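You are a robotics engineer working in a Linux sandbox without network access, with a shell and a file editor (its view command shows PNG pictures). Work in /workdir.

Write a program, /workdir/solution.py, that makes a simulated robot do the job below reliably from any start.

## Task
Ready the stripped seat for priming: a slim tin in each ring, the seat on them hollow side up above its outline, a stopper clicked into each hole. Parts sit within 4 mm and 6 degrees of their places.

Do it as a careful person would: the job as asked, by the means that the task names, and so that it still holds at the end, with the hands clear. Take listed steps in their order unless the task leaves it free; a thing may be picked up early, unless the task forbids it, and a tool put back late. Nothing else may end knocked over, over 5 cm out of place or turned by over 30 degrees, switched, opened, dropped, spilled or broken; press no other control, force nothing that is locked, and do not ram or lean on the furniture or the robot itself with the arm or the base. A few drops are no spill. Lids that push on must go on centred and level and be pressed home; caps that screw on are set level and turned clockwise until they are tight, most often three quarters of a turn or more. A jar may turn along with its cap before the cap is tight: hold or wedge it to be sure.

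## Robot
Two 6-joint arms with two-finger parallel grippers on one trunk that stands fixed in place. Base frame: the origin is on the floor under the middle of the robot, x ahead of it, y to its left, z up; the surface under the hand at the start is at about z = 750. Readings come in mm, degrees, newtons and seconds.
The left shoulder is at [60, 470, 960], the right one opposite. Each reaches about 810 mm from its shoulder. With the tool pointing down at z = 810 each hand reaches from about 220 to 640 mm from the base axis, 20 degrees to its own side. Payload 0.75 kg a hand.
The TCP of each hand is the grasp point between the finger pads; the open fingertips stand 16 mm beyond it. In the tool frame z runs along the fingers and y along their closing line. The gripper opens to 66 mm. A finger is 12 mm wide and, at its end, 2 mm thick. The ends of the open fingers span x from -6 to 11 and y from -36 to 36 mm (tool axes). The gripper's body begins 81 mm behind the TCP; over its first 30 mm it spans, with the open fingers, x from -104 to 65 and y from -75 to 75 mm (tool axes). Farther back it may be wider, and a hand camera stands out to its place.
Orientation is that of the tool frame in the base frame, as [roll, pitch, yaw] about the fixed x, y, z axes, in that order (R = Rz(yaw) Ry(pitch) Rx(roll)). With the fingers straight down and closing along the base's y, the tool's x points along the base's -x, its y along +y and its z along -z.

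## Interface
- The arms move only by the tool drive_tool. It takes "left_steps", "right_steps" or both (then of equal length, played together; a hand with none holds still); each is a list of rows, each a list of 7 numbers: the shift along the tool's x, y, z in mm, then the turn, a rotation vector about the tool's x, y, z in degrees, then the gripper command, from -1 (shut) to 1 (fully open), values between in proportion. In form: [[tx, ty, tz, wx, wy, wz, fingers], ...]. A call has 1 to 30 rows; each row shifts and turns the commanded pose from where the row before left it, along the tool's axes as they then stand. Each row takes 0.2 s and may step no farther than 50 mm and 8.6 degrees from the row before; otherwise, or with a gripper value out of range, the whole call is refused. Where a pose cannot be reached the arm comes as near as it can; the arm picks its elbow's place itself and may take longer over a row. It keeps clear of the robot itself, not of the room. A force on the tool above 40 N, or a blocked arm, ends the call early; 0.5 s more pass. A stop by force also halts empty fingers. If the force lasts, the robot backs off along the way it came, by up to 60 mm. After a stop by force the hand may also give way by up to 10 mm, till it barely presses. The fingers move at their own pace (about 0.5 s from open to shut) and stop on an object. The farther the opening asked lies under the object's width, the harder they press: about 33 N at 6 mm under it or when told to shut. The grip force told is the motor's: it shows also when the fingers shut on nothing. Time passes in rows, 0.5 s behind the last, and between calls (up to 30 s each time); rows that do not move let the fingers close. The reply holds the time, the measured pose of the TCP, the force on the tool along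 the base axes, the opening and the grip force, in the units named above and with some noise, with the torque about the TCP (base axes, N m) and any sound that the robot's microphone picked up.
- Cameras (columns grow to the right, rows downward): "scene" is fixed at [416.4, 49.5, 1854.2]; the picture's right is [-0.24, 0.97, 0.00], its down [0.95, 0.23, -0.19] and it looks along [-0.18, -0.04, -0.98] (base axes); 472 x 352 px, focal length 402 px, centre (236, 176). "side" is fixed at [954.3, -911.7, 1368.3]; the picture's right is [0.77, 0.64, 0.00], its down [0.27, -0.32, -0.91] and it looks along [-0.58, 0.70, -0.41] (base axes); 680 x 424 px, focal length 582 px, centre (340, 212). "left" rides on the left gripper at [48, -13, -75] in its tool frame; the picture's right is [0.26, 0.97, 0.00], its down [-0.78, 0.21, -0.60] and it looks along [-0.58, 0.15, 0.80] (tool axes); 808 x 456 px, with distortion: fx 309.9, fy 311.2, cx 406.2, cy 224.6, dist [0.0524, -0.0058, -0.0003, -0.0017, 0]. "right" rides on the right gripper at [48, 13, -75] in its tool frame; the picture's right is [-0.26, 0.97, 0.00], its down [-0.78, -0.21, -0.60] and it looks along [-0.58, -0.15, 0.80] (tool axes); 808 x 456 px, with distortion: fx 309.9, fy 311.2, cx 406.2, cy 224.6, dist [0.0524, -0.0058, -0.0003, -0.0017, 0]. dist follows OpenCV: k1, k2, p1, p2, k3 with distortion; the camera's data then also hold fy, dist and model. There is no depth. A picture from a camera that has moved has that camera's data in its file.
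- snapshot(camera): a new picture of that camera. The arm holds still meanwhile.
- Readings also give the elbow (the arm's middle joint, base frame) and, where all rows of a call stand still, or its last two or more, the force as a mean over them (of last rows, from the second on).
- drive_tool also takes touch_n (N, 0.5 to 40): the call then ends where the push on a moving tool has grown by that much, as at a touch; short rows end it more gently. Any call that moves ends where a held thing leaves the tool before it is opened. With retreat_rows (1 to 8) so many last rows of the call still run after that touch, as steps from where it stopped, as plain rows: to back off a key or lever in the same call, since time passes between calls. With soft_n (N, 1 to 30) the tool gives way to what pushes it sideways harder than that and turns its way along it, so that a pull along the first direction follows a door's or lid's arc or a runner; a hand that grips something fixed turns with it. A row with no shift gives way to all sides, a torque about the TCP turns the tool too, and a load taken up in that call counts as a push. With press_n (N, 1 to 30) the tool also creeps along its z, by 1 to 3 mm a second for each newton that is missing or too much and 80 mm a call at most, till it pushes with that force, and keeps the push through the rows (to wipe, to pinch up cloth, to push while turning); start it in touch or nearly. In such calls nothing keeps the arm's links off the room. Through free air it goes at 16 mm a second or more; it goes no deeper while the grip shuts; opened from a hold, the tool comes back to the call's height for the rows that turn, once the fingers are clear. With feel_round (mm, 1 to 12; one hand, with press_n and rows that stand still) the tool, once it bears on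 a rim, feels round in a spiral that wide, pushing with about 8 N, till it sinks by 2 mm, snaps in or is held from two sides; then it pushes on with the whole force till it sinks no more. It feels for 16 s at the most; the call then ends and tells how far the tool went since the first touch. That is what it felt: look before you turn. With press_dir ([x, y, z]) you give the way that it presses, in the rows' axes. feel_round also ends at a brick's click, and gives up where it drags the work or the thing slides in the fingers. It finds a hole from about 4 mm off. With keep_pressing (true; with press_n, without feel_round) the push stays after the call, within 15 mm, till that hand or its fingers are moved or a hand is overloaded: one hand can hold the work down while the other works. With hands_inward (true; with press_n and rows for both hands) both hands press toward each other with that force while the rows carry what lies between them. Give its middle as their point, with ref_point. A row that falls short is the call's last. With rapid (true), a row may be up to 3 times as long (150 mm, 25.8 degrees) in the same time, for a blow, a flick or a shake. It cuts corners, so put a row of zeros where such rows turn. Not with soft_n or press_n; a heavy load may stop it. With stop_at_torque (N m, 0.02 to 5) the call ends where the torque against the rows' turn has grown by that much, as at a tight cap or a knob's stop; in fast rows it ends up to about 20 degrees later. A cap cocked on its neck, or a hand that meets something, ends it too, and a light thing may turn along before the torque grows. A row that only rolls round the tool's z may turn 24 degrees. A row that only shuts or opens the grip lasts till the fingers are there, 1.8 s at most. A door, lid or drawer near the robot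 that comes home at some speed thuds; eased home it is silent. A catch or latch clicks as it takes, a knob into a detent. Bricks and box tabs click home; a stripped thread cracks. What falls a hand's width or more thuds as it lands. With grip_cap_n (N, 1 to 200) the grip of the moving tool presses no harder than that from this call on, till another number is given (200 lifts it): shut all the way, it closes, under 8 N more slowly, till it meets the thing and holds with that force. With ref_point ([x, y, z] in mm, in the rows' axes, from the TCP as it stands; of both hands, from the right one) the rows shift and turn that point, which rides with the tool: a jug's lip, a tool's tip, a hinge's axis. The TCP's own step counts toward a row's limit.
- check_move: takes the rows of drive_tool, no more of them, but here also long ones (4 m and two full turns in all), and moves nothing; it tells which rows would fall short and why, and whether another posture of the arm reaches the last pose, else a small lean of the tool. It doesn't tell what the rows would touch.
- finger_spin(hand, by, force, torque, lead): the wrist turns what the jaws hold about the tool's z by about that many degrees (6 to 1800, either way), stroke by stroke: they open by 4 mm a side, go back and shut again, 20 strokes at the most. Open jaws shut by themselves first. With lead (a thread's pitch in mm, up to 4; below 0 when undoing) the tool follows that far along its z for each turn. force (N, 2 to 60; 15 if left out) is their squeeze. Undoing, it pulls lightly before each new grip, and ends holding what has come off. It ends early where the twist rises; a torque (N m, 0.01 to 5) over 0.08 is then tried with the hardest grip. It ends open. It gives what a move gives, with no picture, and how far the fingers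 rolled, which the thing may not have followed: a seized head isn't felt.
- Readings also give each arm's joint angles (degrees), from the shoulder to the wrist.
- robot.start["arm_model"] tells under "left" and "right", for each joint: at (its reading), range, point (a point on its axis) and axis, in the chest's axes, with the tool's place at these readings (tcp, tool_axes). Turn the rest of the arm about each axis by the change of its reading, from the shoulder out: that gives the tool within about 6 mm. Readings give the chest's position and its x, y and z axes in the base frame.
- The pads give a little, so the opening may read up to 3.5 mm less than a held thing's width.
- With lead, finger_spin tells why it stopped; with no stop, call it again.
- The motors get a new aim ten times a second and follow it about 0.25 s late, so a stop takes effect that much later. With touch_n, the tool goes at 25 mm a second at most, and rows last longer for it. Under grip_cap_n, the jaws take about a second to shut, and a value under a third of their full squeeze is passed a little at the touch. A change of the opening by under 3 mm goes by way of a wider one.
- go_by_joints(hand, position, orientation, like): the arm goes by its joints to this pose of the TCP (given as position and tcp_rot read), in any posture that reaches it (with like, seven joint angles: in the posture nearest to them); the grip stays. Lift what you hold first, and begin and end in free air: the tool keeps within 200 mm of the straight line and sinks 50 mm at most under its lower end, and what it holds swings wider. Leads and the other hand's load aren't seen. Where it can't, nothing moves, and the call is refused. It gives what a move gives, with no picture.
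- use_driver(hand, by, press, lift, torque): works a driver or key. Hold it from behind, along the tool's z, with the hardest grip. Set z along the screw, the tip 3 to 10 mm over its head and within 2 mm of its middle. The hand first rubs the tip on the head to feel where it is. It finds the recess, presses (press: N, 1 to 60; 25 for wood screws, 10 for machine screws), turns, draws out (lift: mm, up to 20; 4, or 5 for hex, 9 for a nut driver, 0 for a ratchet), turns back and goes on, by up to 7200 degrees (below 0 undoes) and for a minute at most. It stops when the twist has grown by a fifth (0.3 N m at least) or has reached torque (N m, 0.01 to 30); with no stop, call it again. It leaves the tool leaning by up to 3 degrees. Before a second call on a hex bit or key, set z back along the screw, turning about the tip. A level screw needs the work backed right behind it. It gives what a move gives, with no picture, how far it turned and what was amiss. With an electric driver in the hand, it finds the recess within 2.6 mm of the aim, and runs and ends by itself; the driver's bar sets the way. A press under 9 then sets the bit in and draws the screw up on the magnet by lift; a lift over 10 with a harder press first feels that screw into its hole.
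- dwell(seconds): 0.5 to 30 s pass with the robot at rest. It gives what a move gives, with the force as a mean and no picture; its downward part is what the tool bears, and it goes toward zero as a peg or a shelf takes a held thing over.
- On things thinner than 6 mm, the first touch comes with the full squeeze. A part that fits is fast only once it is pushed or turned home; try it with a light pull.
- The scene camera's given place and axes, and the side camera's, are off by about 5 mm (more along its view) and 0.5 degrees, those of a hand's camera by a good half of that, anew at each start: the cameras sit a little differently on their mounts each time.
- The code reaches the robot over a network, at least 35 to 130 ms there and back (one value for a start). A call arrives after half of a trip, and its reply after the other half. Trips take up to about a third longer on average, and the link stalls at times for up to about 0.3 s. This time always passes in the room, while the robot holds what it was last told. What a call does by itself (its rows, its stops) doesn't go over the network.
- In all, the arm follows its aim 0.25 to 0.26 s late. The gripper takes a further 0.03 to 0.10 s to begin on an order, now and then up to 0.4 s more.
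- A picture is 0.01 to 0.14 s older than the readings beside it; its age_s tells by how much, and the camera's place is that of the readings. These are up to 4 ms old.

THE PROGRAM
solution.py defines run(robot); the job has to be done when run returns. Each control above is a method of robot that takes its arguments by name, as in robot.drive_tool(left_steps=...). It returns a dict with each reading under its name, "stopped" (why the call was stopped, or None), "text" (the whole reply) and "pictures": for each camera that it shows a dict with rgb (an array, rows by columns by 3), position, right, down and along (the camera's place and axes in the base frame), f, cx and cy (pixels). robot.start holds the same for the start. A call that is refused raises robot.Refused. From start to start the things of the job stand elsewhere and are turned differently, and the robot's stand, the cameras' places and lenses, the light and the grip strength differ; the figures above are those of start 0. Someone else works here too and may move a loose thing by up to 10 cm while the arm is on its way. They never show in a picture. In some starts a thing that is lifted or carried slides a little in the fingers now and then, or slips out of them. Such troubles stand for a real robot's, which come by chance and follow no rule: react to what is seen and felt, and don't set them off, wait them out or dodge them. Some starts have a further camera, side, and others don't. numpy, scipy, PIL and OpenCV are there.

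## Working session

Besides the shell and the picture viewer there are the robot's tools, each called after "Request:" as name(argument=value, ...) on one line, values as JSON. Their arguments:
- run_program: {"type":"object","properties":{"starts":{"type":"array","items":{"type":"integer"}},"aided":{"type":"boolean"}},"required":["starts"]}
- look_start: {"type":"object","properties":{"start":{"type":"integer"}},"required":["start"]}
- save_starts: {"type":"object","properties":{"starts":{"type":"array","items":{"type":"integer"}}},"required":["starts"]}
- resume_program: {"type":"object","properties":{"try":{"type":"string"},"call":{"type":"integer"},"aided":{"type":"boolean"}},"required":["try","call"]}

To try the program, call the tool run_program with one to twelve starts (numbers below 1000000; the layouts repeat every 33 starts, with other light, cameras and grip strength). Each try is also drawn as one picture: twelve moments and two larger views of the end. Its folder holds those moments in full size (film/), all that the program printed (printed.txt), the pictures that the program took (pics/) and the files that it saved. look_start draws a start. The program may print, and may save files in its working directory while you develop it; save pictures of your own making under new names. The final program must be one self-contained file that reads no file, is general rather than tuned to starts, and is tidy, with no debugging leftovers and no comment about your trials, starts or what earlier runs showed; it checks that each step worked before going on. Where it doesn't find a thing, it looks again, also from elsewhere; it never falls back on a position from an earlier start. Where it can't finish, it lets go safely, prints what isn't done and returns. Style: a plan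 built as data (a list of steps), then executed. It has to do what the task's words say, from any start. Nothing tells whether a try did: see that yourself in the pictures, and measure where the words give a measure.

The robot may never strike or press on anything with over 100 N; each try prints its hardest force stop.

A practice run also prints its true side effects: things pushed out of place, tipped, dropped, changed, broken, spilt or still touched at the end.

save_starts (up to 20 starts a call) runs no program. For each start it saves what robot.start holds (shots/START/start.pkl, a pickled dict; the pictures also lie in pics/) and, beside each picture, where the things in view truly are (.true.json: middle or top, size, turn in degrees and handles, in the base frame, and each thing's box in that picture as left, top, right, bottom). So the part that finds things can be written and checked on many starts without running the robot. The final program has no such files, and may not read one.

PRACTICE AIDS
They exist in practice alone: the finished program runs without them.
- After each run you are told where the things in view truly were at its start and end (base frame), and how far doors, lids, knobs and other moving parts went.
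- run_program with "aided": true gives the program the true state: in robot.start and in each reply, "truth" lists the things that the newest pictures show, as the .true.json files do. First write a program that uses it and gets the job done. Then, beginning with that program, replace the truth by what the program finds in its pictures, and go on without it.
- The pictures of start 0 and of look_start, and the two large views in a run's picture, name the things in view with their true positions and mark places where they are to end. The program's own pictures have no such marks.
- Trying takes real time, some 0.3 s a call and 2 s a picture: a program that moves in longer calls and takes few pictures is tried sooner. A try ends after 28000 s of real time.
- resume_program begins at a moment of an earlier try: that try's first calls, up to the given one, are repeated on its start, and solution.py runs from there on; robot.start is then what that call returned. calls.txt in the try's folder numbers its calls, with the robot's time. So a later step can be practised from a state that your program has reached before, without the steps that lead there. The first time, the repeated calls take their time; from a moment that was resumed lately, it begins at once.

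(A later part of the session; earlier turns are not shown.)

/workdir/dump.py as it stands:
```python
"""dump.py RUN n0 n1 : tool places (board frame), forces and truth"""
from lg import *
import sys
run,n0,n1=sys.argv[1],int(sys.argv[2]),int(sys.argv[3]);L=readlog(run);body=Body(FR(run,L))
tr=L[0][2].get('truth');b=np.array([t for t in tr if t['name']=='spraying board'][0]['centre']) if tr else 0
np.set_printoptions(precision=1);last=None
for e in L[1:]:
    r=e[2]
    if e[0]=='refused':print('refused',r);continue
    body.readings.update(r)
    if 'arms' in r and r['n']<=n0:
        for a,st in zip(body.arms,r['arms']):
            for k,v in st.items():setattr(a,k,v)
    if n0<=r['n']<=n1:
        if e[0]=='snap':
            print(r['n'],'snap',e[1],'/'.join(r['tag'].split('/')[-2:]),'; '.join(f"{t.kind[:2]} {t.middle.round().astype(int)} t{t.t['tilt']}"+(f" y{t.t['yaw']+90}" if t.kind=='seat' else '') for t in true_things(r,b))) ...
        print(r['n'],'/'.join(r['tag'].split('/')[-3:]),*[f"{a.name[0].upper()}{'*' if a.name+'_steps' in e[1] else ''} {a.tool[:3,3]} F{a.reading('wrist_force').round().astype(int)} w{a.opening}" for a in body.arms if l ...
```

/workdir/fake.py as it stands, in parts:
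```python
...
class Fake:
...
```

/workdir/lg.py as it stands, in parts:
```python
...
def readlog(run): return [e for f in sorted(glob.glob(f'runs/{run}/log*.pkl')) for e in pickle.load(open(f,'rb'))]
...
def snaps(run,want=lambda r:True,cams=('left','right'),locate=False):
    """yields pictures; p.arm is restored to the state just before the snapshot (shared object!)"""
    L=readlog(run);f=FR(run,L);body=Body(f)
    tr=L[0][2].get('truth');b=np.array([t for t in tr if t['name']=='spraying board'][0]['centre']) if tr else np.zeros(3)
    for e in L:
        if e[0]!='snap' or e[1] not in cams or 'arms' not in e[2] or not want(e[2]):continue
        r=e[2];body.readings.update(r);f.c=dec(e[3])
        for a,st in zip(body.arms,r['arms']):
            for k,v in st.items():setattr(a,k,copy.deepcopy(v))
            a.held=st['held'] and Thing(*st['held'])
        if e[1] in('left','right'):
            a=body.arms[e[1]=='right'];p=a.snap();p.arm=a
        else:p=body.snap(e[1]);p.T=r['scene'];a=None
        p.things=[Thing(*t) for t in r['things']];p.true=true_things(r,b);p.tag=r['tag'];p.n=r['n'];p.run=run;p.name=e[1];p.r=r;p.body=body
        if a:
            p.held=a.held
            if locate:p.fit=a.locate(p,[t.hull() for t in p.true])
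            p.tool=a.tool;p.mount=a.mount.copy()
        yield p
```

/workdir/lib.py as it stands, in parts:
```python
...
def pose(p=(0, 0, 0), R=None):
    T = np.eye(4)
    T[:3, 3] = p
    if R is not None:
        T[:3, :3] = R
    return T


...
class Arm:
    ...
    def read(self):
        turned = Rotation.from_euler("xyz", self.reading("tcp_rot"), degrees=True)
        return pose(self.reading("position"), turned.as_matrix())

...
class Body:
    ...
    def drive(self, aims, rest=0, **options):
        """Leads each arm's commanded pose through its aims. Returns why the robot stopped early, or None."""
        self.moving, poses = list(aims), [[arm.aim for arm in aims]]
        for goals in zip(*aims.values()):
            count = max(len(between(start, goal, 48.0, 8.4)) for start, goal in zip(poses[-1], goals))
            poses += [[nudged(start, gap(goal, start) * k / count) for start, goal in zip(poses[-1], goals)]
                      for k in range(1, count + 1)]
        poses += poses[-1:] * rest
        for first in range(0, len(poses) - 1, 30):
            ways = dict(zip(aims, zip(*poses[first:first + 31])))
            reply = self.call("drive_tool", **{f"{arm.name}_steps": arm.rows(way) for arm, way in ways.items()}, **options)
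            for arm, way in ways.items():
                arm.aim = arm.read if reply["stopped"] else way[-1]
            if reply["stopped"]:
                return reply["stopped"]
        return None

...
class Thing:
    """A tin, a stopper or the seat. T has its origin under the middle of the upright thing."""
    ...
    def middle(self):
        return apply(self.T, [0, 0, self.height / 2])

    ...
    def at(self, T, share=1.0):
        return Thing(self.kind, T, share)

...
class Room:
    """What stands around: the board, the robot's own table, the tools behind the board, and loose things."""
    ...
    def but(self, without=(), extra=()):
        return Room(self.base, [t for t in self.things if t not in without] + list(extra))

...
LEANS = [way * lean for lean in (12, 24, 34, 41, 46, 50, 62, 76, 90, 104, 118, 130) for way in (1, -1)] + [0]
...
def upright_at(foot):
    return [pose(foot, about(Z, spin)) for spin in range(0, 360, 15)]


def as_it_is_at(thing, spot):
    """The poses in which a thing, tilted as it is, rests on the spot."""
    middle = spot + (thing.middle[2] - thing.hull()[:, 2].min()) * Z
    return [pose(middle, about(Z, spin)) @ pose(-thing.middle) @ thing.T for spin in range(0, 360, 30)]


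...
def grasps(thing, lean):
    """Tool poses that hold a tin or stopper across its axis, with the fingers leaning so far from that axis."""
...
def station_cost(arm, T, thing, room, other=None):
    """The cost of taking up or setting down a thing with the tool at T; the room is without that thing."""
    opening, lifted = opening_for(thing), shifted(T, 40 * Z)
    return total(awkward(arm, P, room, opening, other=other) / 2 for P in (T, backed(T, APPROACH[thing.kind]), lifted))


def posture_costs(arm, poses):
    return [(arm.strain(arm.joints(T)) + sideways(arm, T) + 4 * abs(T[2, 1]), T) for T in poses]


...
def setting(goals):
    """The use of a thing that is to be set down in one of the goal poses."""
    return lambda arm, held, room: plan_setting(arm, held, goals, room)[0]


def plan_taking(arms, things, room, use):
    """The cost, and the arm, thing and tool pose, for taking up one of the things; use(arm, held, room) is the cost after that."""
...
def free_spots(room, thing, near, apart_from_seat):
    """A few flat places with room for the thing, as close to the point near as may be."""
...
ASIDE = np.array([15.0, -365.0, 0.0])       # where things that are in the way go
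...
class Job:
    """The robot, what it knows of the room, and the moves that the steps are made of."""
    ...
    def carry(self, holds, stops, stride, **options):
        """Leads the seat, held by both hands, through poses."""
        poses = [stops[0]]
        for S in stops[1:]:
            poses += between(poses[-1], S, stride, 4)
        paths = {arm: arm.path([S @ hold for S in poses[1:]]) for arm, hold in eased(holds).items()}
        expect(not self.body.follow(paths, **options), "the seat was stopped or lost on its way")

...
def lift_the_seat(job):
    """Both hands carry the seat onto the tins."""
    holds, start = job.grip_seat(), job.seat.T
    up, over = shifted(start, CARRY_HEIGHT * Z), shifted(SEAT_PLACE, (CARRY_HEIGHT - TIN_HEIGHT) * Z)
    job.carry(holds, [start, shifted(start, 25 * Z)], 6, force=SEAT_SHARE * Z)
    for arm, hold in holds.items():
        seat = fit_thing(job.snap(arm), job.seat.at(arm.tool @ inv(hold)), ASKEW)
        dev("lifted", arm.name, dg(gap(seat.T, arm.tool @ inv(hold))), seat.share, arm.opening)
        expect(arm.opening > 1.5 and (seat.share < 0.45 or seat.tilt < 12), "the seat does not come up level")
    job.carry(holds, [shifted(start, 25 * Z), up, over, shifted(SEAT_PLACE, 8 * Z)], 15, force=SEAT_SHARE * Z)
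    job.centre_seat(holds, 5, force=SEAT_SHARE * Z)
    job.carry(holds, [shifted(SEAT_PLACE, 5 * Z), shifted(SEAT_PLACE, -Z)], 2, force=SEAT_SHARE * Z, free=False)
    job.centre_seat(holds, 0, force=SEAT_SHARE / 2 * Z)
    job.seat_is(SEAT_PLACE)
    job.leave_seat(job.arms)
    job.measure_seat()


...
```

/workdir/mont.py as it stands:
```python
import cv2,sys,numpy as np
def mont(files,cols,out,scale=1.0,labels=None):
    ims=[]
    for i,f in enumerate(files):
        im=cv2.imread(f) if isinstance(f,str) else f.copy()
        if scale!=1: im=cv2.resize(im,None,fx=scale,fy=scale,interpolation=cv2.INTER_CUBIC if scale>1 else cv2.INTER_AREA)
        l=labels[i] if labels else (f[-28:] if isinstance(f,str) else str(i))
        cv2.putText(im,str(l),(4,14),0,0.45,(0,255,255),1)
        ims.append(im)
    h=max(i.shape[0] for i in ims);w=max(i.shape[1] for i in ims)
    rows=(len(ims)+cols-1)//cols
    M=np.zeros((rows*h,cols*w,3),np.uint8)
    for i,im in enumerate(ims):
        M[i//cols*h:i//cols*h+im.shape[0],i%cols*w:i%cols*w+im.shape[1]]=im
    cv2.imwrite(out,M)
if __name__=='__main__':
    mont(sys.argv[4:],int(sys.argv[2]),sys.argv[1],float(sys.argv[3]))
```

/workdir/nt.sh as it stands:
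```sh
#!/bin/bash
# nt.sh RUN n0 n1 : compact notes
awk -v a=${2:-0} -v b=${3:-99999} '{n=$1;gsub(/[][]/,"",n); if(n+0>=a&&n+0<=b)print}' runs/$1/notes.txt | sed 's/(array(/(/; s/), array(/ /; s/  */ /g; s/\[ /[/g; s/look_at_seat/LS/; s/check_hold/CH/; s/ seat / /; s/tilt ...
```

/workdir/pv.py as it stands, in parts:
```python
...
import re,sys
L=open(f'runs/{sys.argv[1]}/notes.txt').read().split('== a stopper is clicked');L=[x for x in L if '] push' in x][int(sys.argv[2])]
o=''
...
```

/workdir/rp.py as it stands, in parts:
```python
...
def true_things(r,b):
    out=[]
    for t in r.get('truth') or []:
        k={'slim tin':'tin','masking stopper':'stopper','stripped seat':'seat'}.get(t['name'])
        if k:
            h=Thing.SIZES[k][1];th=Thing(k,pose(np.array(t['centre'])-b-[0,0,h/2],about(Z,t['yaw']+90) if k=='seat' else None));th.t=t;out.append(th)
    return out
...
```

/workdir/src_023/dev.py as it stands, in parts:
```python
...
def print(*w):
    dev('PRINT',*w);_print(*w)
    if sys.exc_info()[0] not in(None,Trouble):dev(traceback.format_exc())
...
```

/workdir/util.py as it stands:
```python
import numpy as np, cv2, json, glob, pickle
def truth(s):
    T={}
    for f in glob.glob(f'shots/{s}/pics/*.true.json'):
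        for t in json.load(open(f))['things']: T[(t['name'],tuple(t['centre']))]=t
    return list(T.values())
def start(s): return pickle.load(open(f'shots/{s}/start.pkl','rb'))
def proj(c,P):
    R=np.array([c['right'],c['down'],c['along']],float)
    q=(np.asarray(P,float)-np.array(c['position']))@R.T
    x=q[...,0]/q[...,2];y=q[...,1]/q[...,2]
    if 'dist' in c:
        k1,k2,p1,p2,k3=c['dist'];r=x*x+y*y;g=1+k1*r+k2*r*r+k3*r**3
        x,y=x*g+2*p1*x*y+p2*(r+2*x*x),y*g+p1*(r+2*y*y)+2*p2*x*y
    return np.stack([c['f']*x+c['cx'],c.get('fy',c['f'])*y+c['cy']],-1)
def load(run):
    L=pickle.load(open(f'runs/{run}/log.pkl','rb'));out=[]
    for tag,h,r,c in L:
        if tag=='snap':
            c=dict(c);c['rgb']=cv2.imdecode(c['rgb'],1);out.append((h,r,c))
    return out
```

View /workdir/v/a.png

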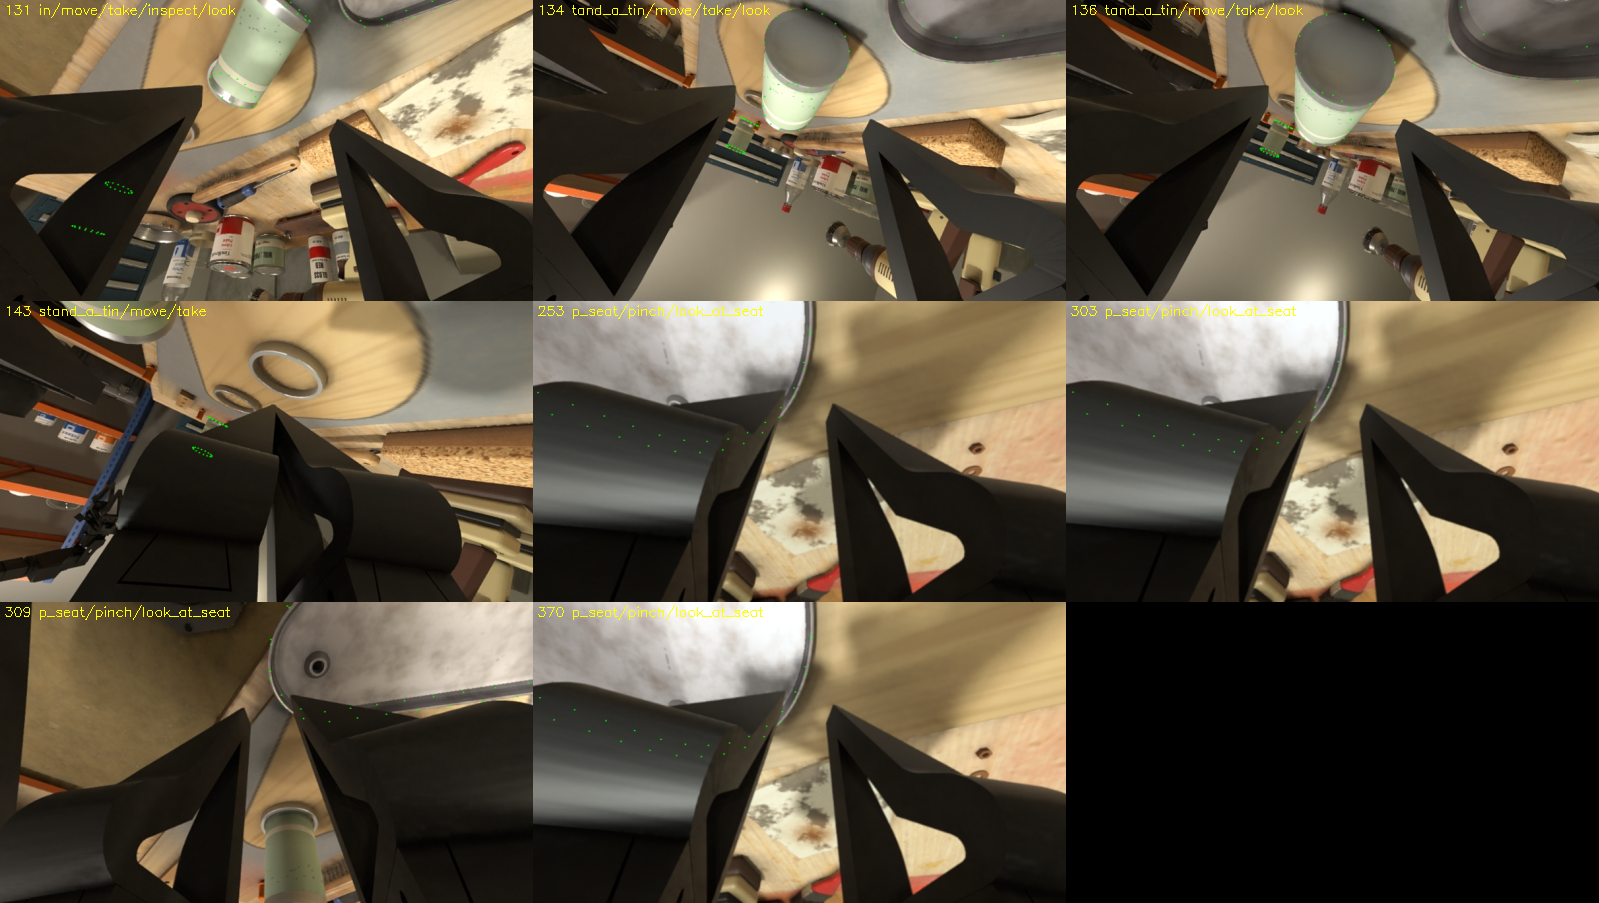

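```bash
cd /workdir; cat > fall.py <<'E'
from lg import *
import sys,glob
for d in sorted(glob.glob(f'runs/{sys.argv[1]}_*')):
    run=d[5:];L=readlog(run);b=np.array([t for t in L[0][2]['truth'] if t['name']=='spraying board'][0]['centre'])
    notes=open(d+'/notes.txt').read().split('\n')
    for l in notes:
        if 'seat was stopped or lost' in l or 'come up level' in l:
            n=int(l[1:l.index(']')]);why=[m for m in notes if ('INJECT' in m or 'left the tool' in m) and n-3<=int(m[1:m.index(']')])<=n]
            why=why[0].split('] ')[1].replace('lift_the_seat/carry STOP stopped in','')[:24] if why else ''
            pre=[e for e in L if e[0]=='snap' and e[2]['n']<n][-1];post=[e for e in L if e[0]=='snap' and e[2]['n']>n and e[1]=='scene'][0]
            f=lambda e:'; '.join(f"{t.kind[:2]} {t.middle.round().astype(int)} t{t.t['tilt']}"+(f" y{t.t['yaw']+90}" if t.kind=='seat' else '') for t in true_things(e[2],b) if t.kind=='seat' or e is post and t.kind=='tin' and (t.t['tilt']>2 or abs(t.middle[0])>4))
            w=[e for e in L if e[0]=='drive_tool' and e[2]['n']==n][0][2]
            print(run[4:],n,why,'|',f(pre),'|w',w['left_width'],w['right_width'],'->',f(post))
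E
python fall.py 023; python fall.py 022; python fall.py 018
```

```text
start66 167 INJECT left 8 of 22 | se [-52  93  29] t1 y-27.0 |w 0.1 3.3 -> se [-63  70   8] t0 y-22.0
start66 248  row 7 (right hand): the | se [-54  89  28] t1 y-24.0 |w 5.9 0.0 -> se [-46  94   8] t0 y-23.0
start66 319  row 22 (right hand): th | se [-47  93  27] t2 y-23.0 |w 2.9 0.0 -> se [ -1 -87 100] t0 y-1.0
start50 274  row 8 (right hand): the | se [-49  92  28] t1 y-24.0 |w 5.3 0.0 -> se [-59 100   8] t0 y-29.0
start64 168  row 13 (left hand): the | se [-49  94  26] t2 y-23.0 |w 0.1 0.0 -> se [-57  22  15] t3 y-11.0; ti [  12 -108   28] t90
start24 144  row 7 (right hand): the | se [-53  94  22] t2 y-23.0 |w 4.9 0.0 -> se [-60  98   8] t0 y-26.0Traceback (most recent call last):
  File "/workdir/fall.py", line 12, in <module>
    w=[e for e in L if e[0]=='drive_tool' and e[2]['n']==n][0][2]
      ~~~~~~~~~~~~~~~~~~~~~~~~~~~~~~~~~~~~~~~~~~~~~~~~~~~~~^^^
IndexError: list index out of range
```

```bash
cd /workdir; sed -i "s/e\[2\]\['n'\]==n\]\[0\]\[2\]/e[2]['n']<=n][-1][2]/" fall.py; python fall.py 023 | tail -n +4;  ./nt.sh 023_start80 222 330 | grep -v "^\S* \(st\|tin\|inspect\) " | cut -c1-150; ./nt.sh 023_start77 198 330 | grep -v "^\S* \(CH\) " | cut -c1-150
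```

```text
start69 317  | se [-47  94   8] t0 y-26.0 |w 0.0 3.2 -> se [-51  90   8] t0 y-26.0
start73 192 INJECT left 13 of 22 | se [-52  93  23] t1 y-25.0 |w 0.0 3.2 -> se [-410   80 -664] t39 y15.0
start74 210 INJECT right 9 of 22 | se [-46  94  18] t4 y-24.0 |w 0.1 3.1 -> se [-46  96   8] t0 y-24.0
start77 200 INJECT right 10 of 22 | se [-46  98  28] t1 y-27.0 |w 5.1 0.0 -> se [-32  26  45] t19 y-23.0; ti [ 40 -56  44] t73
start80 224 INJECT right 17 of 22 | se [-47  91  26] t0 y-23.0 |w 3.9 0.4 -> se [  5 -77 100] t0 y-1.0
start87 177 INJECT right 13 of 22 | se [-50  93  26] t1 y-24.0 |w 4.2 0.1 -> se [-94  40  10] t6 y-45.0
start91 196 INJECT right 8 of 22 | se [-33  96  26] t1 y-44.0 |w 5.7 0.1 -> se [-28  74  13] t3 y-46.0
start93 194 INJECT left 17 of 22 | se [-46  94  28] t0 y-25.0 |w 0.0 3.1 -> se [ -4 -70 100] t0 y-1.0
start95 224 INJECT right 16 of 22 | se [-51 102  29] t1 y-30.0 |w 3.1 0.0 -> se [ -8 -70 100] t0 y-8.0
start97 169 INJECT left 13 of 22 | se [-51  92  27] t1 y-26.0 |w 0.2 3.6 -> se [-241   66 -723] t21 y75.0
[222] lifted right [0.2 -0.6 2.7 0.3 0.2 -0.1] 0.62 3.20
[222] INJECT right 17 of 22
[224] PRINT Not yet so that the lies on the tins: the seat was stopped or lost on its way.
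[227] let_go/lower_seat STOP stopped in row 12 (left hand): the force on the tool changed by as much as was asked; the commanded pose now lies on the 
[230] == the parts are found clock 378.20 [-0. 0.2 0.3 -0. -0.3 0. 1. 0.2] [0. -0.4 0.4 -0.2 -0.2 -0. 1.1 0.4]
[235] seats [([-2.7, -79.8, 4.1]), 0.7917677055521635, np.float64(0.4076923076923077)), (array([5.4, -76.1, 89.3]), 2.235500276724653, np.float64(0.68
[247] [5.4 -76.1 100. ] yaw -1.5 | err [0.4 0.9 0. ] yaw -1.0
[247] == the lies above its outline clock 410.80 [0. 0. 0. 0. 0. 0. 0.9 0.3] [0.3 -0. -0. -0.2 0.1 0.4 1. 0.4]
[249] LS right [4.6 -77.3 99.9] yaw -1.6 | err [-0.4 -0.3 -0.1] yaw -1.0 ([46, 245] [100., 72.]))
[253] LS left [5. -76.5 99.8] yaw -1.9 | err [0. 0.5 -0.2] yaw -1.0 ([37, 222] [100., 62.]))
[253] measure_seat [4.8 -77. 99.8] yaw -1.7 | err [-0.2 0. -0.2] yaw -1.0
[253] == the lies above its outline clock 439.40 [-0. 0.1 -0. 0. -0.1 -0.1 0.9 0.3] [0. 0. 0. 0. 0. 0. 1. 0.5]
[257] LS right [4.6 -77.3 99.9] yaw -1.6 | err [-0.4 -0.3 -0.1] yaw -1.0 ([43, 252] [100., 73.]))
[261] LS left [5. -76.4 99.9] yaw -2.0 | err [0. 0.6 -0.1] yaw -1.0 ([37, 224] [100., 63.]))
[261] measure_seat [4.8 -77. 99.9] yaw -1.8 | err [-0.2 0. -0.1] yaw -1.0
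[266] LS left [3.8 -76.3 100. ] yaw -2.3 | err [-1.2 0.7 -0. ] yaw -1.0 ([0, 31] [0., 74.]))
[272] LS right [5.1 -77.2 99.9] yaw -1.4 | err [0.1 -0.2 -0.1] yaw -1.0 ([28, 120] [88., 84.]))
[291] LS right [-3.5 -90.6 99.9] yaw -0.9 | err [-0.5 0.4 -0.1] yaw -1.0 ([22, 257] [100., 78.]))
[296] LS left [-3.3 -90. 99.9] yaw -1.2 | err [-0.3 1. -0.1] yaw -1.0 ([32, 226] [100., 63.]))
[296] measure_seat [-3.5 -90.2 99.9] yaw -1.0 | err [-0.5 0.8 -0.1] yaw -1.0
[296] == the lies above its outline clock 522.30 [0. -0.1 0.1 -0.1 -0.1 -0.1 1.1 0.5] [0. 0. 0. 0. 0. 0. 1. 0.6]
[300] LS right [-3.4 -90.8 100. ] yaw -1.0 | err [-0.4 0.2 -0. ] yaw -1.0 ([22, 262] [100., 76.]))
[304] LS left [-3.2 -89.8 99.9] yaw -1.2 | err [-0.2 1.2 -0.1] yaw -1.0 ([31, 229] [100., 64.]))
[304] measure_seat [-3.3 -90.4 99.9] yaw -1.1 | err [-0.3 0.6 -0.1] yaw -1.0
[309] LS left [-3.3 -90.4 99.9] yaw -1.1 | err [-0.3 0.6 -0.1] yaw -1.0 None
[309] PRINT Not yet so that the lies above its outline: the seat is not where it was.
[309] == the parts are found clock 558.20 [0. 0.1 -0.1 0. 0. -0.1 1.1 0.4] [-0. -0. 0.1 -0.1 -0.1 -0. 1. 0.6]
[314] seats [([-11.6, -93.9, 4. ]), 0.6780418347935053, np.float64(0.4076923076923077)), (array([-3. , -89.6, 89.2]), 2.297226629486132, np.float64(0.
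[330] [-3. -89.6 100. ] yaw -0.8 | err [-0. 1.4 0. ] yaw -1.0
[330] == the lies above its outline clock 598.00 [-0. 0. -0. 0.2 -0.1 -0.2 1. 0.5] [0. 0. 0. 0. 0. 0. 1. 0.6]
[198] lifted right [2.1 -1.6 1.3 0.3 0.2 -1.1] 0.72 3.00
[198] INJECT right 10 of 22
[200] PRINT Not yet so that the lies on the tins: the seat was stopped or lost on its way.
[206] == the parts are found clock 360.90 [-0.1 -0. 0.1 -0. 0. -0.1 0.9 0.3] [0. -0.3 0.3 -0. -0.1 -0.1 1. 0.4]
[211] seats [([-34.3, 20.5, 0.7]), 0.5066038562389269, np.float64(0.4794871794871795))]
[229] [-34.3 20.5 8. ] yaw -26.1 | err [-2.3 -5.5 -37. ] tilt 19 yaw -23.0
[229] tin [-0.7 -164.7 45.8] tilt 1 | err [-1.7 -0.7 -0.2] tilt 0
[229] st [76. -380.9 14.2] tilt 1 | err [-0. 1.1 1.2] tilt 0
[229] st [15.2 -364.7 13.7] tilt 1 | err [0.2 1.3 0.7] tilt 0
[229] st [57.9 -474. 4. ] tilt 1 | err [-0.1 1. -0. ] tilt 0
[229] == the lies flat and off the rings clock 406.10 [0. 0. 0. 0. 0. 0. 0.8 0.3] [0. -0. 0.2 0.1 -0.1 -0. 1. 0.4]
[233] LS left [-31.9 26.8 44.2] tilt 18 yaw -20.5 | err [0.1 0.8 -0.8] tilt 19 yaw -23.0 ([49, 210] [53., 87.]))
[236] LS left [-32.5 26.4 43.1] tilt 19 yaw -20.2 | err [-0.5 0.4 -1.9] tilt 19 yaw -23.0 ([0, 90] [0., 76.]))
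[246] == the parts are found clock 445.20 [0.1 -0. -0. -0.2 0. 0.3 0.9 0.4] [0. 0. 0. 0. 0. 0. 1. 0.4]
[249] seats [([-20.6, 206. , -3.2]), 2.6272177938776706, np.float64(0.7647058823529411))]
[264] inspect right tin [52.2 -42.1 32. ] tilt 97 | err [-0.8 1.9 -2. ] tilt 98
[266] inspect right tin [-0.7 -163.6 45.9] tilt 1 | err [-1.7 0.4 -0.1] tilt 0
[268] inspect right tin [52.1 -42.1 32. ] tilt 97 | err [-0.9 1.9 -2. ] tilt 98
[268] [-20.6 206. 8. ] yaw -18.6 | err [-0.6 1. 0. ] yaw -19.0
[268] tin [52.1 -42.1 32. ] tilt 97 | err [-0.9 1.9 -2. ] tilt 98
[268] tin [-0.7 -163.6 45.9] tilt 1 | err [-1.7 0.4 -0.1] tilt 0
[268] st [76.1 -380.8 14.7] tilt 1 | err [0.1 1.2 1.7] tilt 0
[268] st [15.3 -364.5 13.9] | err [0.3 1.5 0.9] tilt 0
[268] st [58. -473.9 4.1] tilt 1 | err [0. 1.1 0.1] tilt 0
[268] == a tin stands in each ring clock 509.40 [0. 0. 0. 0. 0. 0. 0.8 0.5] [-0.1 -0.2 0.3 0.1 -0. -0. 1.1 0.4]
[270] inspect right tin [-0.8 -163.8 46.1] tilt 1 | err [-1.8 0.2 0.1] tilt 0
[295] inspect right tin [-29.3 -469.1 35.8] | err [-1.3 1.9 -1.2] tilt 0
[295] == a tin stands in each ring clock 545.70 [0. 0. 0. 0. 0. 0. 0.8 0.5] [-0.1 -0.2 0.1 0.1 -0. -0.1 1.1 0.5]
[295] PRINT Not yet so that a tin stands in each ring: no hand can get at a tin.
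[295] == the parts are found clock 545.70 [0. 0. 0. 0. 0. 0. 0.8 0.5] [-0.1 -0.2 0.1 0.1 -0. -0.1 1.1 0.5]
[298] seats [([-20.5, 206. , -3.2]), 2.6032980467684026, np.float64(0.7647058823529411))]
[312] inspect right tin [52.2 -41.9 31.8] tilt 97 | err [-0.8 2.1 -2.2] tilt 98
[314] inspect right tin [52.3 -41.8 31.6] tilt 97 | err [-0.7 2.2 -2.4] tilt 98
[314] [-20.5 206. 8. ] yaw -18.6 | err [-0.5 1. 0. ] yaw -19.0
[314] tin [52.3 -41.8 31.6] tilt 97 | err [-0.7 2.2 -2.4] tilt 98
[314] tin [-30.1 -469.6 36.4] tilt 1 | err [-2.1 1.4 -0.6] tilt 0
[314] st [15.4 -364.5 13.7] | err [0.4 1.5 0.7] tilt 0
[314] st [76.2 -380.8 14.5] tilt 1 | err [0.2 1.2 1.5] tilt 0
[314] st [58. -474. 4.3] tilt 1 | err [0. 1. 0.3] tilt 0
[314] == a tin stands in each ring clock 592.40 [0. 0. 0. 0. 0. 0. 0.6 0.5] [-0. 0.3 -0.2 -0.1 0.1 -0.1 1. 0.6]
[314] PRINT Not yet so that a tin stands in each ring: no hand can get at a tin.
[314] == the parts are found clock 592.40 [0. 0. 0. 0. 0. 0. 0.6 0.5] [-0. 0.3 -0.2 -0.1 0.1 -0.1 1. 0.6]
[317] seats [([-20.6, 206. , -3.2]), 2.5728338450222332, np.float64(0.7647058823529411))]
```

```bash
cd /workdir; python dump.py 023_start73 189 199 | cut -c1-190; python dump.py 023_start97 166 176 | cut -c1-190; python dump.py 023_start80 277 291 | cut -c1-190; python - <<'E'
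from lg import *
L=readlog('023_start73')
for e in L:
    if e[0]!='refused' and 189<=e[2].get('n',0)<=197: print(e[2]['n'],e[2].get('clock'),[t['centre'] for t in e[2].get('truth') or [] if 'seat' in t['name']],e[2].get('heard'))
E
```

```text
189 snap left lift_the_seat se [-52  93  23] t1 y-25.0; ti [  0 -28  46] t0; ti [   1 -163   46] t0; st [  91 -352   13] t0; st [ -73 -439    4] t0; st [ -38 -490    4] t0
190 snap right lift_the_seat se [-52  93  23] t1 y-25.0; ti [  0 -28  46] t0; ti [   1 -163   46] t0; st [  91 -352   13] t0; st [ -73 -439    4] t0; st [ -38 -490    4] t0
191 lift_the_seat/carry L* [ 49.  117.1 143.2] F[-10   5  -2] w23.1 R* [ -80.3 -124.4  141. ] F[ 6 11 -3] w3.2  
192 lift_the_seat/carry L* [ 49.1 116.6 142.8] F[-6  3 -1] w0.0 R* [ -80.1 -125.   141.1] F[ 6 10 -4] w3.2  
193 let_go/stop_holding/relax L* [ 49.  116.7 142.9] F[-3  2 -2] w0.0 R [ -80.1 -125.2  141.2] F[ 7 10 -4] w3.2  
194 let_go/stop_holding L* [ 50.9 116.3 206. ] F[-1  0 -4] w0.0 R [ -80.2 -125.8  141.4] F[ 6  8 -4] w3.2  
195 let_go/lower_seat L [ 52.5 115.7 208.6] F[ 6 -2  2] w0.0 R* [ -76.9 -121.7  109.1] F[-1  0  2] w3.2 stopped in row 17 (right hand): the force on the tool changed by as much as was asked;
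196 let_go/leave_seat/relax L [ 51.8 116.  208.6] F[-1  1  0] w0.0 R* [ -76.6 -121.7  110. ] F[-1  0  0] w3.1  
197 let_go/leave_seat/open_to L [ 51.8 116.  208.6] F[ 0  1 -2] w0.0 R* [ -76.9 -121.5  110.2] F[ 0  0 -2] w21.9  
198 let_go/leave_seat L [ 51.8 116.1 208.6] F[-2  1 -1] w0.0 R* [ -73.7 -140.9  175.8] F[ 7  8 -2] w21.9  thud
199 overview/park/go L* [-161.9  520.7  288.1] F[5 4 2] w0.0 R [ -73.9 -141.9  176.3] F[ 5  5 -2] w21.9  
166 snap left lift_the_seat se [-51  92  27] t1 y-26.0; ti [  1 -27  46] t0; ti [   0 -163   46] t0; st [  -9 -387   13] t0; st [  48 -339   13] t0; st [  56 -397   13] t0
167 snap right lift_the_seat se [-51  92  27] t1 y-26.0; ti [  1 -27  46] t0; ti [   0 -163   46] t0; st [  -9 -387   13] t0; st [  48 -339   13] t0; st [  56 -397   13] t0
168 lift_the_seat/carry L* [ 46.3 118.2 138.7] F[-10   5  -1] w23.2 R* [ -80.9 -122.4  150.1] F[ 5 10  0] w3.6  
169 lift_the_seat/carry L* [ 46.3 117.9 138.7] F[-4  2  0] w0.2 R* [ -80.7 -123.2  150.6] F[4 8 0] w3.6  
170 let_go/stop_holding/relax L* [ 46.  117.3 139.1] F[-2  2 -1] w0.2 R [ -80.6 -123.4  150.7] F[4 9 1] w3.6  
171 let_go/stop_holding L* [ 48.  115.8 205.4] F[-2  1 -5] w0.2 R [ -80.4 -124.2  151.2] F[5 8 0] w3.4  
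172 let_go/lower_seat L [ 48.7 114.8 208.3] F[ 1 -1  1] w0.2 R* [ -76.9 -120.8  108.5] F[-3 -2  3] w3.2 stopped in row 16 (right hand): the force on the tool changed by as much as was asked;
173 let_go/leave_seat/relax L [ 48.7 114.9 208.3] F[1 0 1] w0.2 R* [ -76.7 -120.7  110.2] F[1 0 2] w3.0  
174 let_go/leave_seat/open_to L [ 48.8 114.9 208.2] F[ 1 -1  0] w0.2 R* [ -76.7 -120.8  110.2] F[-1 -1 -2] w22.0  
175 let_go/leave_seat L [ 48.8 115.  208.2] F[ 0 -1  0] w0.2 R* [ -73.  -139.6  176.8] F[ 6  6 -2] w22.0  thud
176 overview/park/go L* [-157.   516.1  290.6] F[7 4 2] w0.2 R [ -73.6 -140.7  177. ] F[ 5  6 -2] w22.0  
277 pinch/near/slide L [ 20.3  74.6 110.4] F[-2  2  2] w22.6 R* [  -3.9 -228.7  111.6] F[1 1 3] w22.2  
278 grip_seat/shut_on_rim/open_to L* [ 19.9  74.3 110.4] F[-2  2  3] w4.1 R* [  -4.  -228.   110.4] F[ 4  3 10] w3.3  
279 trim_the_seat/carry L* [ 13.8  68.9 110.7] F[12 -6  1] w3.8 R* [  -5.4 -234.1  111. ] F[9 7 0] w3.3  
280 trim_the_seat/centre_seat/carry L* [ 12.3  67.6 110.4] F[10 -5  0] w3.8 R* [  -5.8 -235.7  110.8] F[8 8 0] w3.3  
281 trim_the_seat/centre_seat/carry L* [  9.3  65.5 110.6] F[ 6 -3 -4] w4.0 R* [  -5.9 -237.8  110.7] F[ 8  7 -3] w3.3  
282 trim_the_seat/centre_seat/carry L* [  9.9  66.6 110.4] F[ 8 -6 -2] w4.2 R* [  -5.6 -236.4  112.7] F[-9 -6 -3] w3.3  
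283 trim_the_seat/leave_seat/relax L* [  9.5  67.3 110. ] F[ 5 -3 -3] w4.2 R* [  -5.8 -235.8  112.7] F[-8 -5 -3] w3.3  
284 trim_the_seat/leave_seat/open_to L* [  9.7  68.8 110.7] F[-4  3 -2] w22.3 R* [  -5.8 -235.5  112.9] F[-6 -3 -1] w22.0  
285 trim_the_seat/leave_seat L* [  8.5  68.4 164.5] F[ 0  0 -3] w22.3 R [  -5.4 -235.4  113. ] F[-5 -4  0] w22.0  
286 trim_the_seat/leave_seat L [  9.1  68.1 166.8] F[ 1  0 -3] w22.3 R* [  -4.8 -236.1  170.6] F[ 1 -1 -3] w22.0  
287 view/park/go L* [-160.6  572.8  292.9] F[6 4 2] w22.3 R [  -4.4 -235.   173.6] F[-1 -1 -3] w22.0  
288 view/park/rejoin L [-160.8  573.8  293. ] F[2 1 1] w22.3 R [  -4.3 -235.   174. ] F[ 0  1 -4] w22.0  
289 view/travel/go L [-160.7  574.   292.7] F[ 0  0 -1] w22.3 R* [-103.4 -215.1  330.8] F[6 6 3] w22.0  
290 view/open_to/open_to L [-160.7  574.   292.6] F[1 0 1] w22.3 R* [-104.7 -215.1  331.1] F[ 2  3 -1] w66.0  
291 snap right measure_seat/look_at_seat se [ -3 -91 100] t0 y-1.0; ti [   0 -163   46] t0; ti [  1 -26  46] t0; st [  15 -366   13] t0; st [  74 -350   13] t0; st [  17 -441    4] t0
189 320.3 [[420.0, 213.0, 782.0]] None
190 320.3 [[420.0, 213.0, 782.0]] None
191 324.4 [[448.0, 106.0, 862.0]] None
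192 325.8 [[448.0, 105.0, 862.0]] None
193 326.6 [[448.0, 105.0, 862.0]] None
194 329.9 [[448.0, 104.0, 862.0]] None
195 334.0 [[454.0, 111.0, 859.0]] None
196 334.8 [[454.0, 111.0, 859.0]] None
197 336.0 [[316.0, 95.0, 763.0]] None
```

```bash
cd /workdir; python - <<'E'
from lg import *
for s,n0 in((87,175),(77,198),(91,194),(74,208),(95,222),(66,165),(66,246)):
  L=readlog(f'023_start{s}');b=np.array([t for t in L[0][2]['truth'] if t['name']=='spraying board'][0]['centre']);o=[]
  for e in L:
    if e[0]=='drive_tool' and n0<e[2].get('n',0)<=n0+9:
        t=[t for t in e[2].get('truth') or [] if 'seat' in t['name']]
        if t:
            x=f"{e[2]['tag'].split('/')[-1][:5]} {(np.array(t[0]['centre'])-b).astype(int)} t{t[0]['tilt']} y{t[0]['yaw']+90} w{e[2]['left_width']:.0f},{e[2]['right_width']:.0f}"
            if not o or o[-1][5:]!=x[5:]:o.append(x)
  print(s,' | '.join(o))
p=[p for p in snaps('023_start77',lambda r:315<r['n']<322)][-1]
pickle.dump([(t.kind,t.T) for t in p.things],open('v/th77.pkl','wb'));print([(t.kind,t.middle,t.T[:3,2]) for t in p.things if t.kind=='tin'])
E
```

```text
87 carry [-32 -11  98] t23 y-16.0 w4,23 | carry [-32 -11  98] t23 y-16.0 w4,0 | stop_ [-32 -12  98] t23 y-16.0 w4,0 | lower [-48  -1  84] t39 y-29.0 w6,0 | open_ [-69  11  74] t35 y-40.0 w21,0 | leave [-92  38  13] t14 y-46.0 w21,0 | go [-94  40  10] t6 y-45.0 w21,0
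77 carry [-38  41  73] t22 y-21.0 w5,23 | carry [-38  40  73] t22 y-21.0 w5,0 | stop_ [-37  40  74] t22 y-21.0 w5,0 | lower [-33  27  44] t18 y-22.0 w5,0 | relax [-32  25  44] t19 y-23.0 w4,0 | open_ [-32  26  45] t19 y-23.0 w22,0 | go [-32  26  45] t19 y-23.0 w22,0
91 carry [-23  75  61] t22 y-40.0 w6,23 | carry [-23  75  61] t22 y-40.0 w6,0 | lower [-30  72  34] t12 y-45.0 w4,0 | open_ [-28  74  13] t3 y-46.0 w22,0 | go [-28  74  13] t3 y-46.0 w22,0
74 carry [-46  93  19] t4 y-24.0 w0,3 | lower [-46  96  14] t2 y-24.0 w0,3 | open_ [-46  96   8] t0 y-24.0 w0,22 | go [-46  96   8] t0 y-24.0 w0,22
95 carry [-13 -53 112] t5 y-7.0 w3,23 | carry [-13 -54 112] t5 y-7.0 w3,0 | relax [-12 -54 112] t5 y-7.0 w3,0 | lower [ -8 -63 103] t3 y-7.0 w3,0 | relax [ -8 -63 102] t2 y-7.0 w3,0 | open_ [ -8 -69 101] t1 y-8.0 w22,0 | leave [ -8 -70 100] t0 y-8.0 w22,0 | go [ -8 -70 100] t0 y-8.0 w22,0
66 carry [-50  41  72] t26 y-17.0 w23,3 | carry [-50  40  72] t26 y-17.0 w0,3 | stop_ [-50  40  73] t26 y-17.0 w0,3 | lower [-47  67  31] t9 y-18.0 w0,3 | relax [-47  67  32] t9 y-18.0 w0,3 | open_ [-63  70   8] t0 y-22.0 w0,22 | go [-63  70   8] t0 y-22.0 w0,22
66 carry [-47 101  53] t19 y-23.0 w6,0 | relax [-47 100  52] t19 y-23.0 w6,0 | stop_ [-47 101  52] t18 y-23.0 w6,0 | lower [-46  94   8] t0 y-23.0 w4,0 | open_ [-46  94   8] t0 y-23.0 w22,0 | go [-46  94   8] t0 y-23.0 w22,0
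[('tin', array([ 52.3 , -41.78,  31.65]), array([ 0.93, -0.35, -0.13])), ('tin', array([ -30.09, -469.62,   36.4 ]), array([-0.01, -0.  ,  1.  ]))]
```

```bash
cd /workdir; cat > f77.py <<'E'
from fake import *
import pickle,lib
st=start(11);b=np.array([422.,70,759]);f=Fake(st);job=Job(f);f.job=job
for a in job.arms:a.base=pose(-b)
job.room=Room(pose(-b),[Thing(*t) for t in pickle.load(open('v/th77.pkl','rb'))]);job.seat=job.room.things[0]
t=[t for t in job.room.things if t.tilt>45][0]
print(free_spots(job.room,t,ASIDE,70))
c,w=plan_taking(job.arms,[t],job.room,lambda *a:0);print(c,w and w[0].name)
for arm in job.arms:
  for lean in LEANS:
    pc=posture_costs(arm,grasps(t,lean))
    if pc:print(arm.name,lean,[round(c,1) for c,_ in pc],[round(station_cost(arm,T,t,job.room.but([t])),1) for _,T in pc])
for spot in free_spots(job.room,t,ASIDE,70):
    print(spot,[round(plan_taking(job.arms[1:], [t.at(T)], job.room.but([t]), setting(upright_at(spot)))[0],1) for T in as_it_is_at(t,spot)])
E
python f77.py
```

```text
[array([  60., -305.,    0.])]
1.6450860146038409 left
left 46 [np.float64(inf), np.float64(inf), np.float64(inf)] [inf, inf, inf]
left -46 [np.float64(inf), np.float64(inf), np.float64(inf)] [inf, inf, inf]
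left 50 [np.float64(inf), np.float64(inf), np.float64(inf)] [inf, inf, inf]
left -50 [np.float64(inf), np.float64(inf), np.float64(inf)] [inf, inf, inf]
left 62 [np.float64(inf), np.float64(inf), np.float64(inf)] [inf, inf, inf]
left -62 [np.float64(inf), np.float64(inf), np.float64(inf)] [inf, inf, inf]
left 76 [np.float64(inf), np.float64(inf), np.float64(inf)] [inf, inf, inf]
left -76 [np.float64(inf), np.float64(inf), np.float64(inf)] [inf, inf, inf]
left 90 [np.float64(inf), np.float64(inf), np.float64(inf)] [inf, inf, inf]
left -90 [np.float64(inf), np.float64(inf), np.float64(inf)] [inf, inf, inf]
left 104 [np.float64(inf), np.float64(inf), np.float64(1.5)] [inf, inf, 0.5]
left -104 [np.float64(inf), np.float64(inf), np.float64(2.7)] [inf, inf, 1.1]
left 118 [np.float64(0.2), np.float64(1.1), np.float64(0.9)] [0.0, 0.1, 0.0]
left -118 [np.float64(1.2), np.float64(2.0), np.float64(2.1)] [0.3, 0.3, 0.5]
left 130 [np.float64(0.2), np.float64(0.9), np.float64(1.1)] [0.0, 0.0, 0.1]
left -130 [np.float64(1.0), np.float64(1.8), np.float64(2.0)] [0.0, 0.0, 0.2]
right 46 [np.float64(inf), np.float64(inf), np.float64(inf)] [inf, inf, inf]
right -46 [np.float64(inf), np.float64(inf), np.float64(inf)] [inf, inf, inf]
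right 50 [np.float64(inf), np.float64(inf), np.float64(inf)] [inf, inf, inf]
right -50 [np.float64(inf), np.float64(inf), np.float64(inf)] [inf, inf, inf]
right 62 [np.float64(inf), np.float64(inf), np.float64(inf)] [inf, inf, inf]
right -62 [np.float64(inf), np.float64(inf), np.float64(inf)] [inf, inf, inf]
right 76 [np.float64(inf), np.float64(inf), np.float64(inf)] [inf, inf, inf]
right -76 [np.float64(inf), np.float64(inf), np.float64(inf)] [inf, inf, inf]
right 90 [np.float64(inf), np.float64(inf), np.float64(inf)] [inf, inf, inf]
right -90 [np.float64(inf), np.float64(inf), np.float64(inf)] [inf, inf, inf]
right 104 [np.float64(inf), np.float64(inf), np.float64(inf)] [inf, inf, inf]
right -104 [np.float64(inf), np.float64(inf), np.float64(inf)] [inf, inf, inf]
right 118 [np.float64(inf), np.float64(inf), np.float64(inf)] [inf, inf, inf]
right -118 [np.float64(inf), np.float64(inf), np.float64(inf)] [inf, inf, inf]
right 130 [np.float64(inf), np.float64(inf), np.float64(inf)] [inf, inf, inf]
right -130 [np.float64(inf), np.float64(inf), np.float64(inf)] [inf, inf, inf]
[  60. -305.    0.] [inf, inf, inf, inf, np.float64(2.3), np.float64(1.6), np.float64(1.8), np.float64(3.0), np.float64(4.5), np.float64(2.1), np.float64(2.2), inf]
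```

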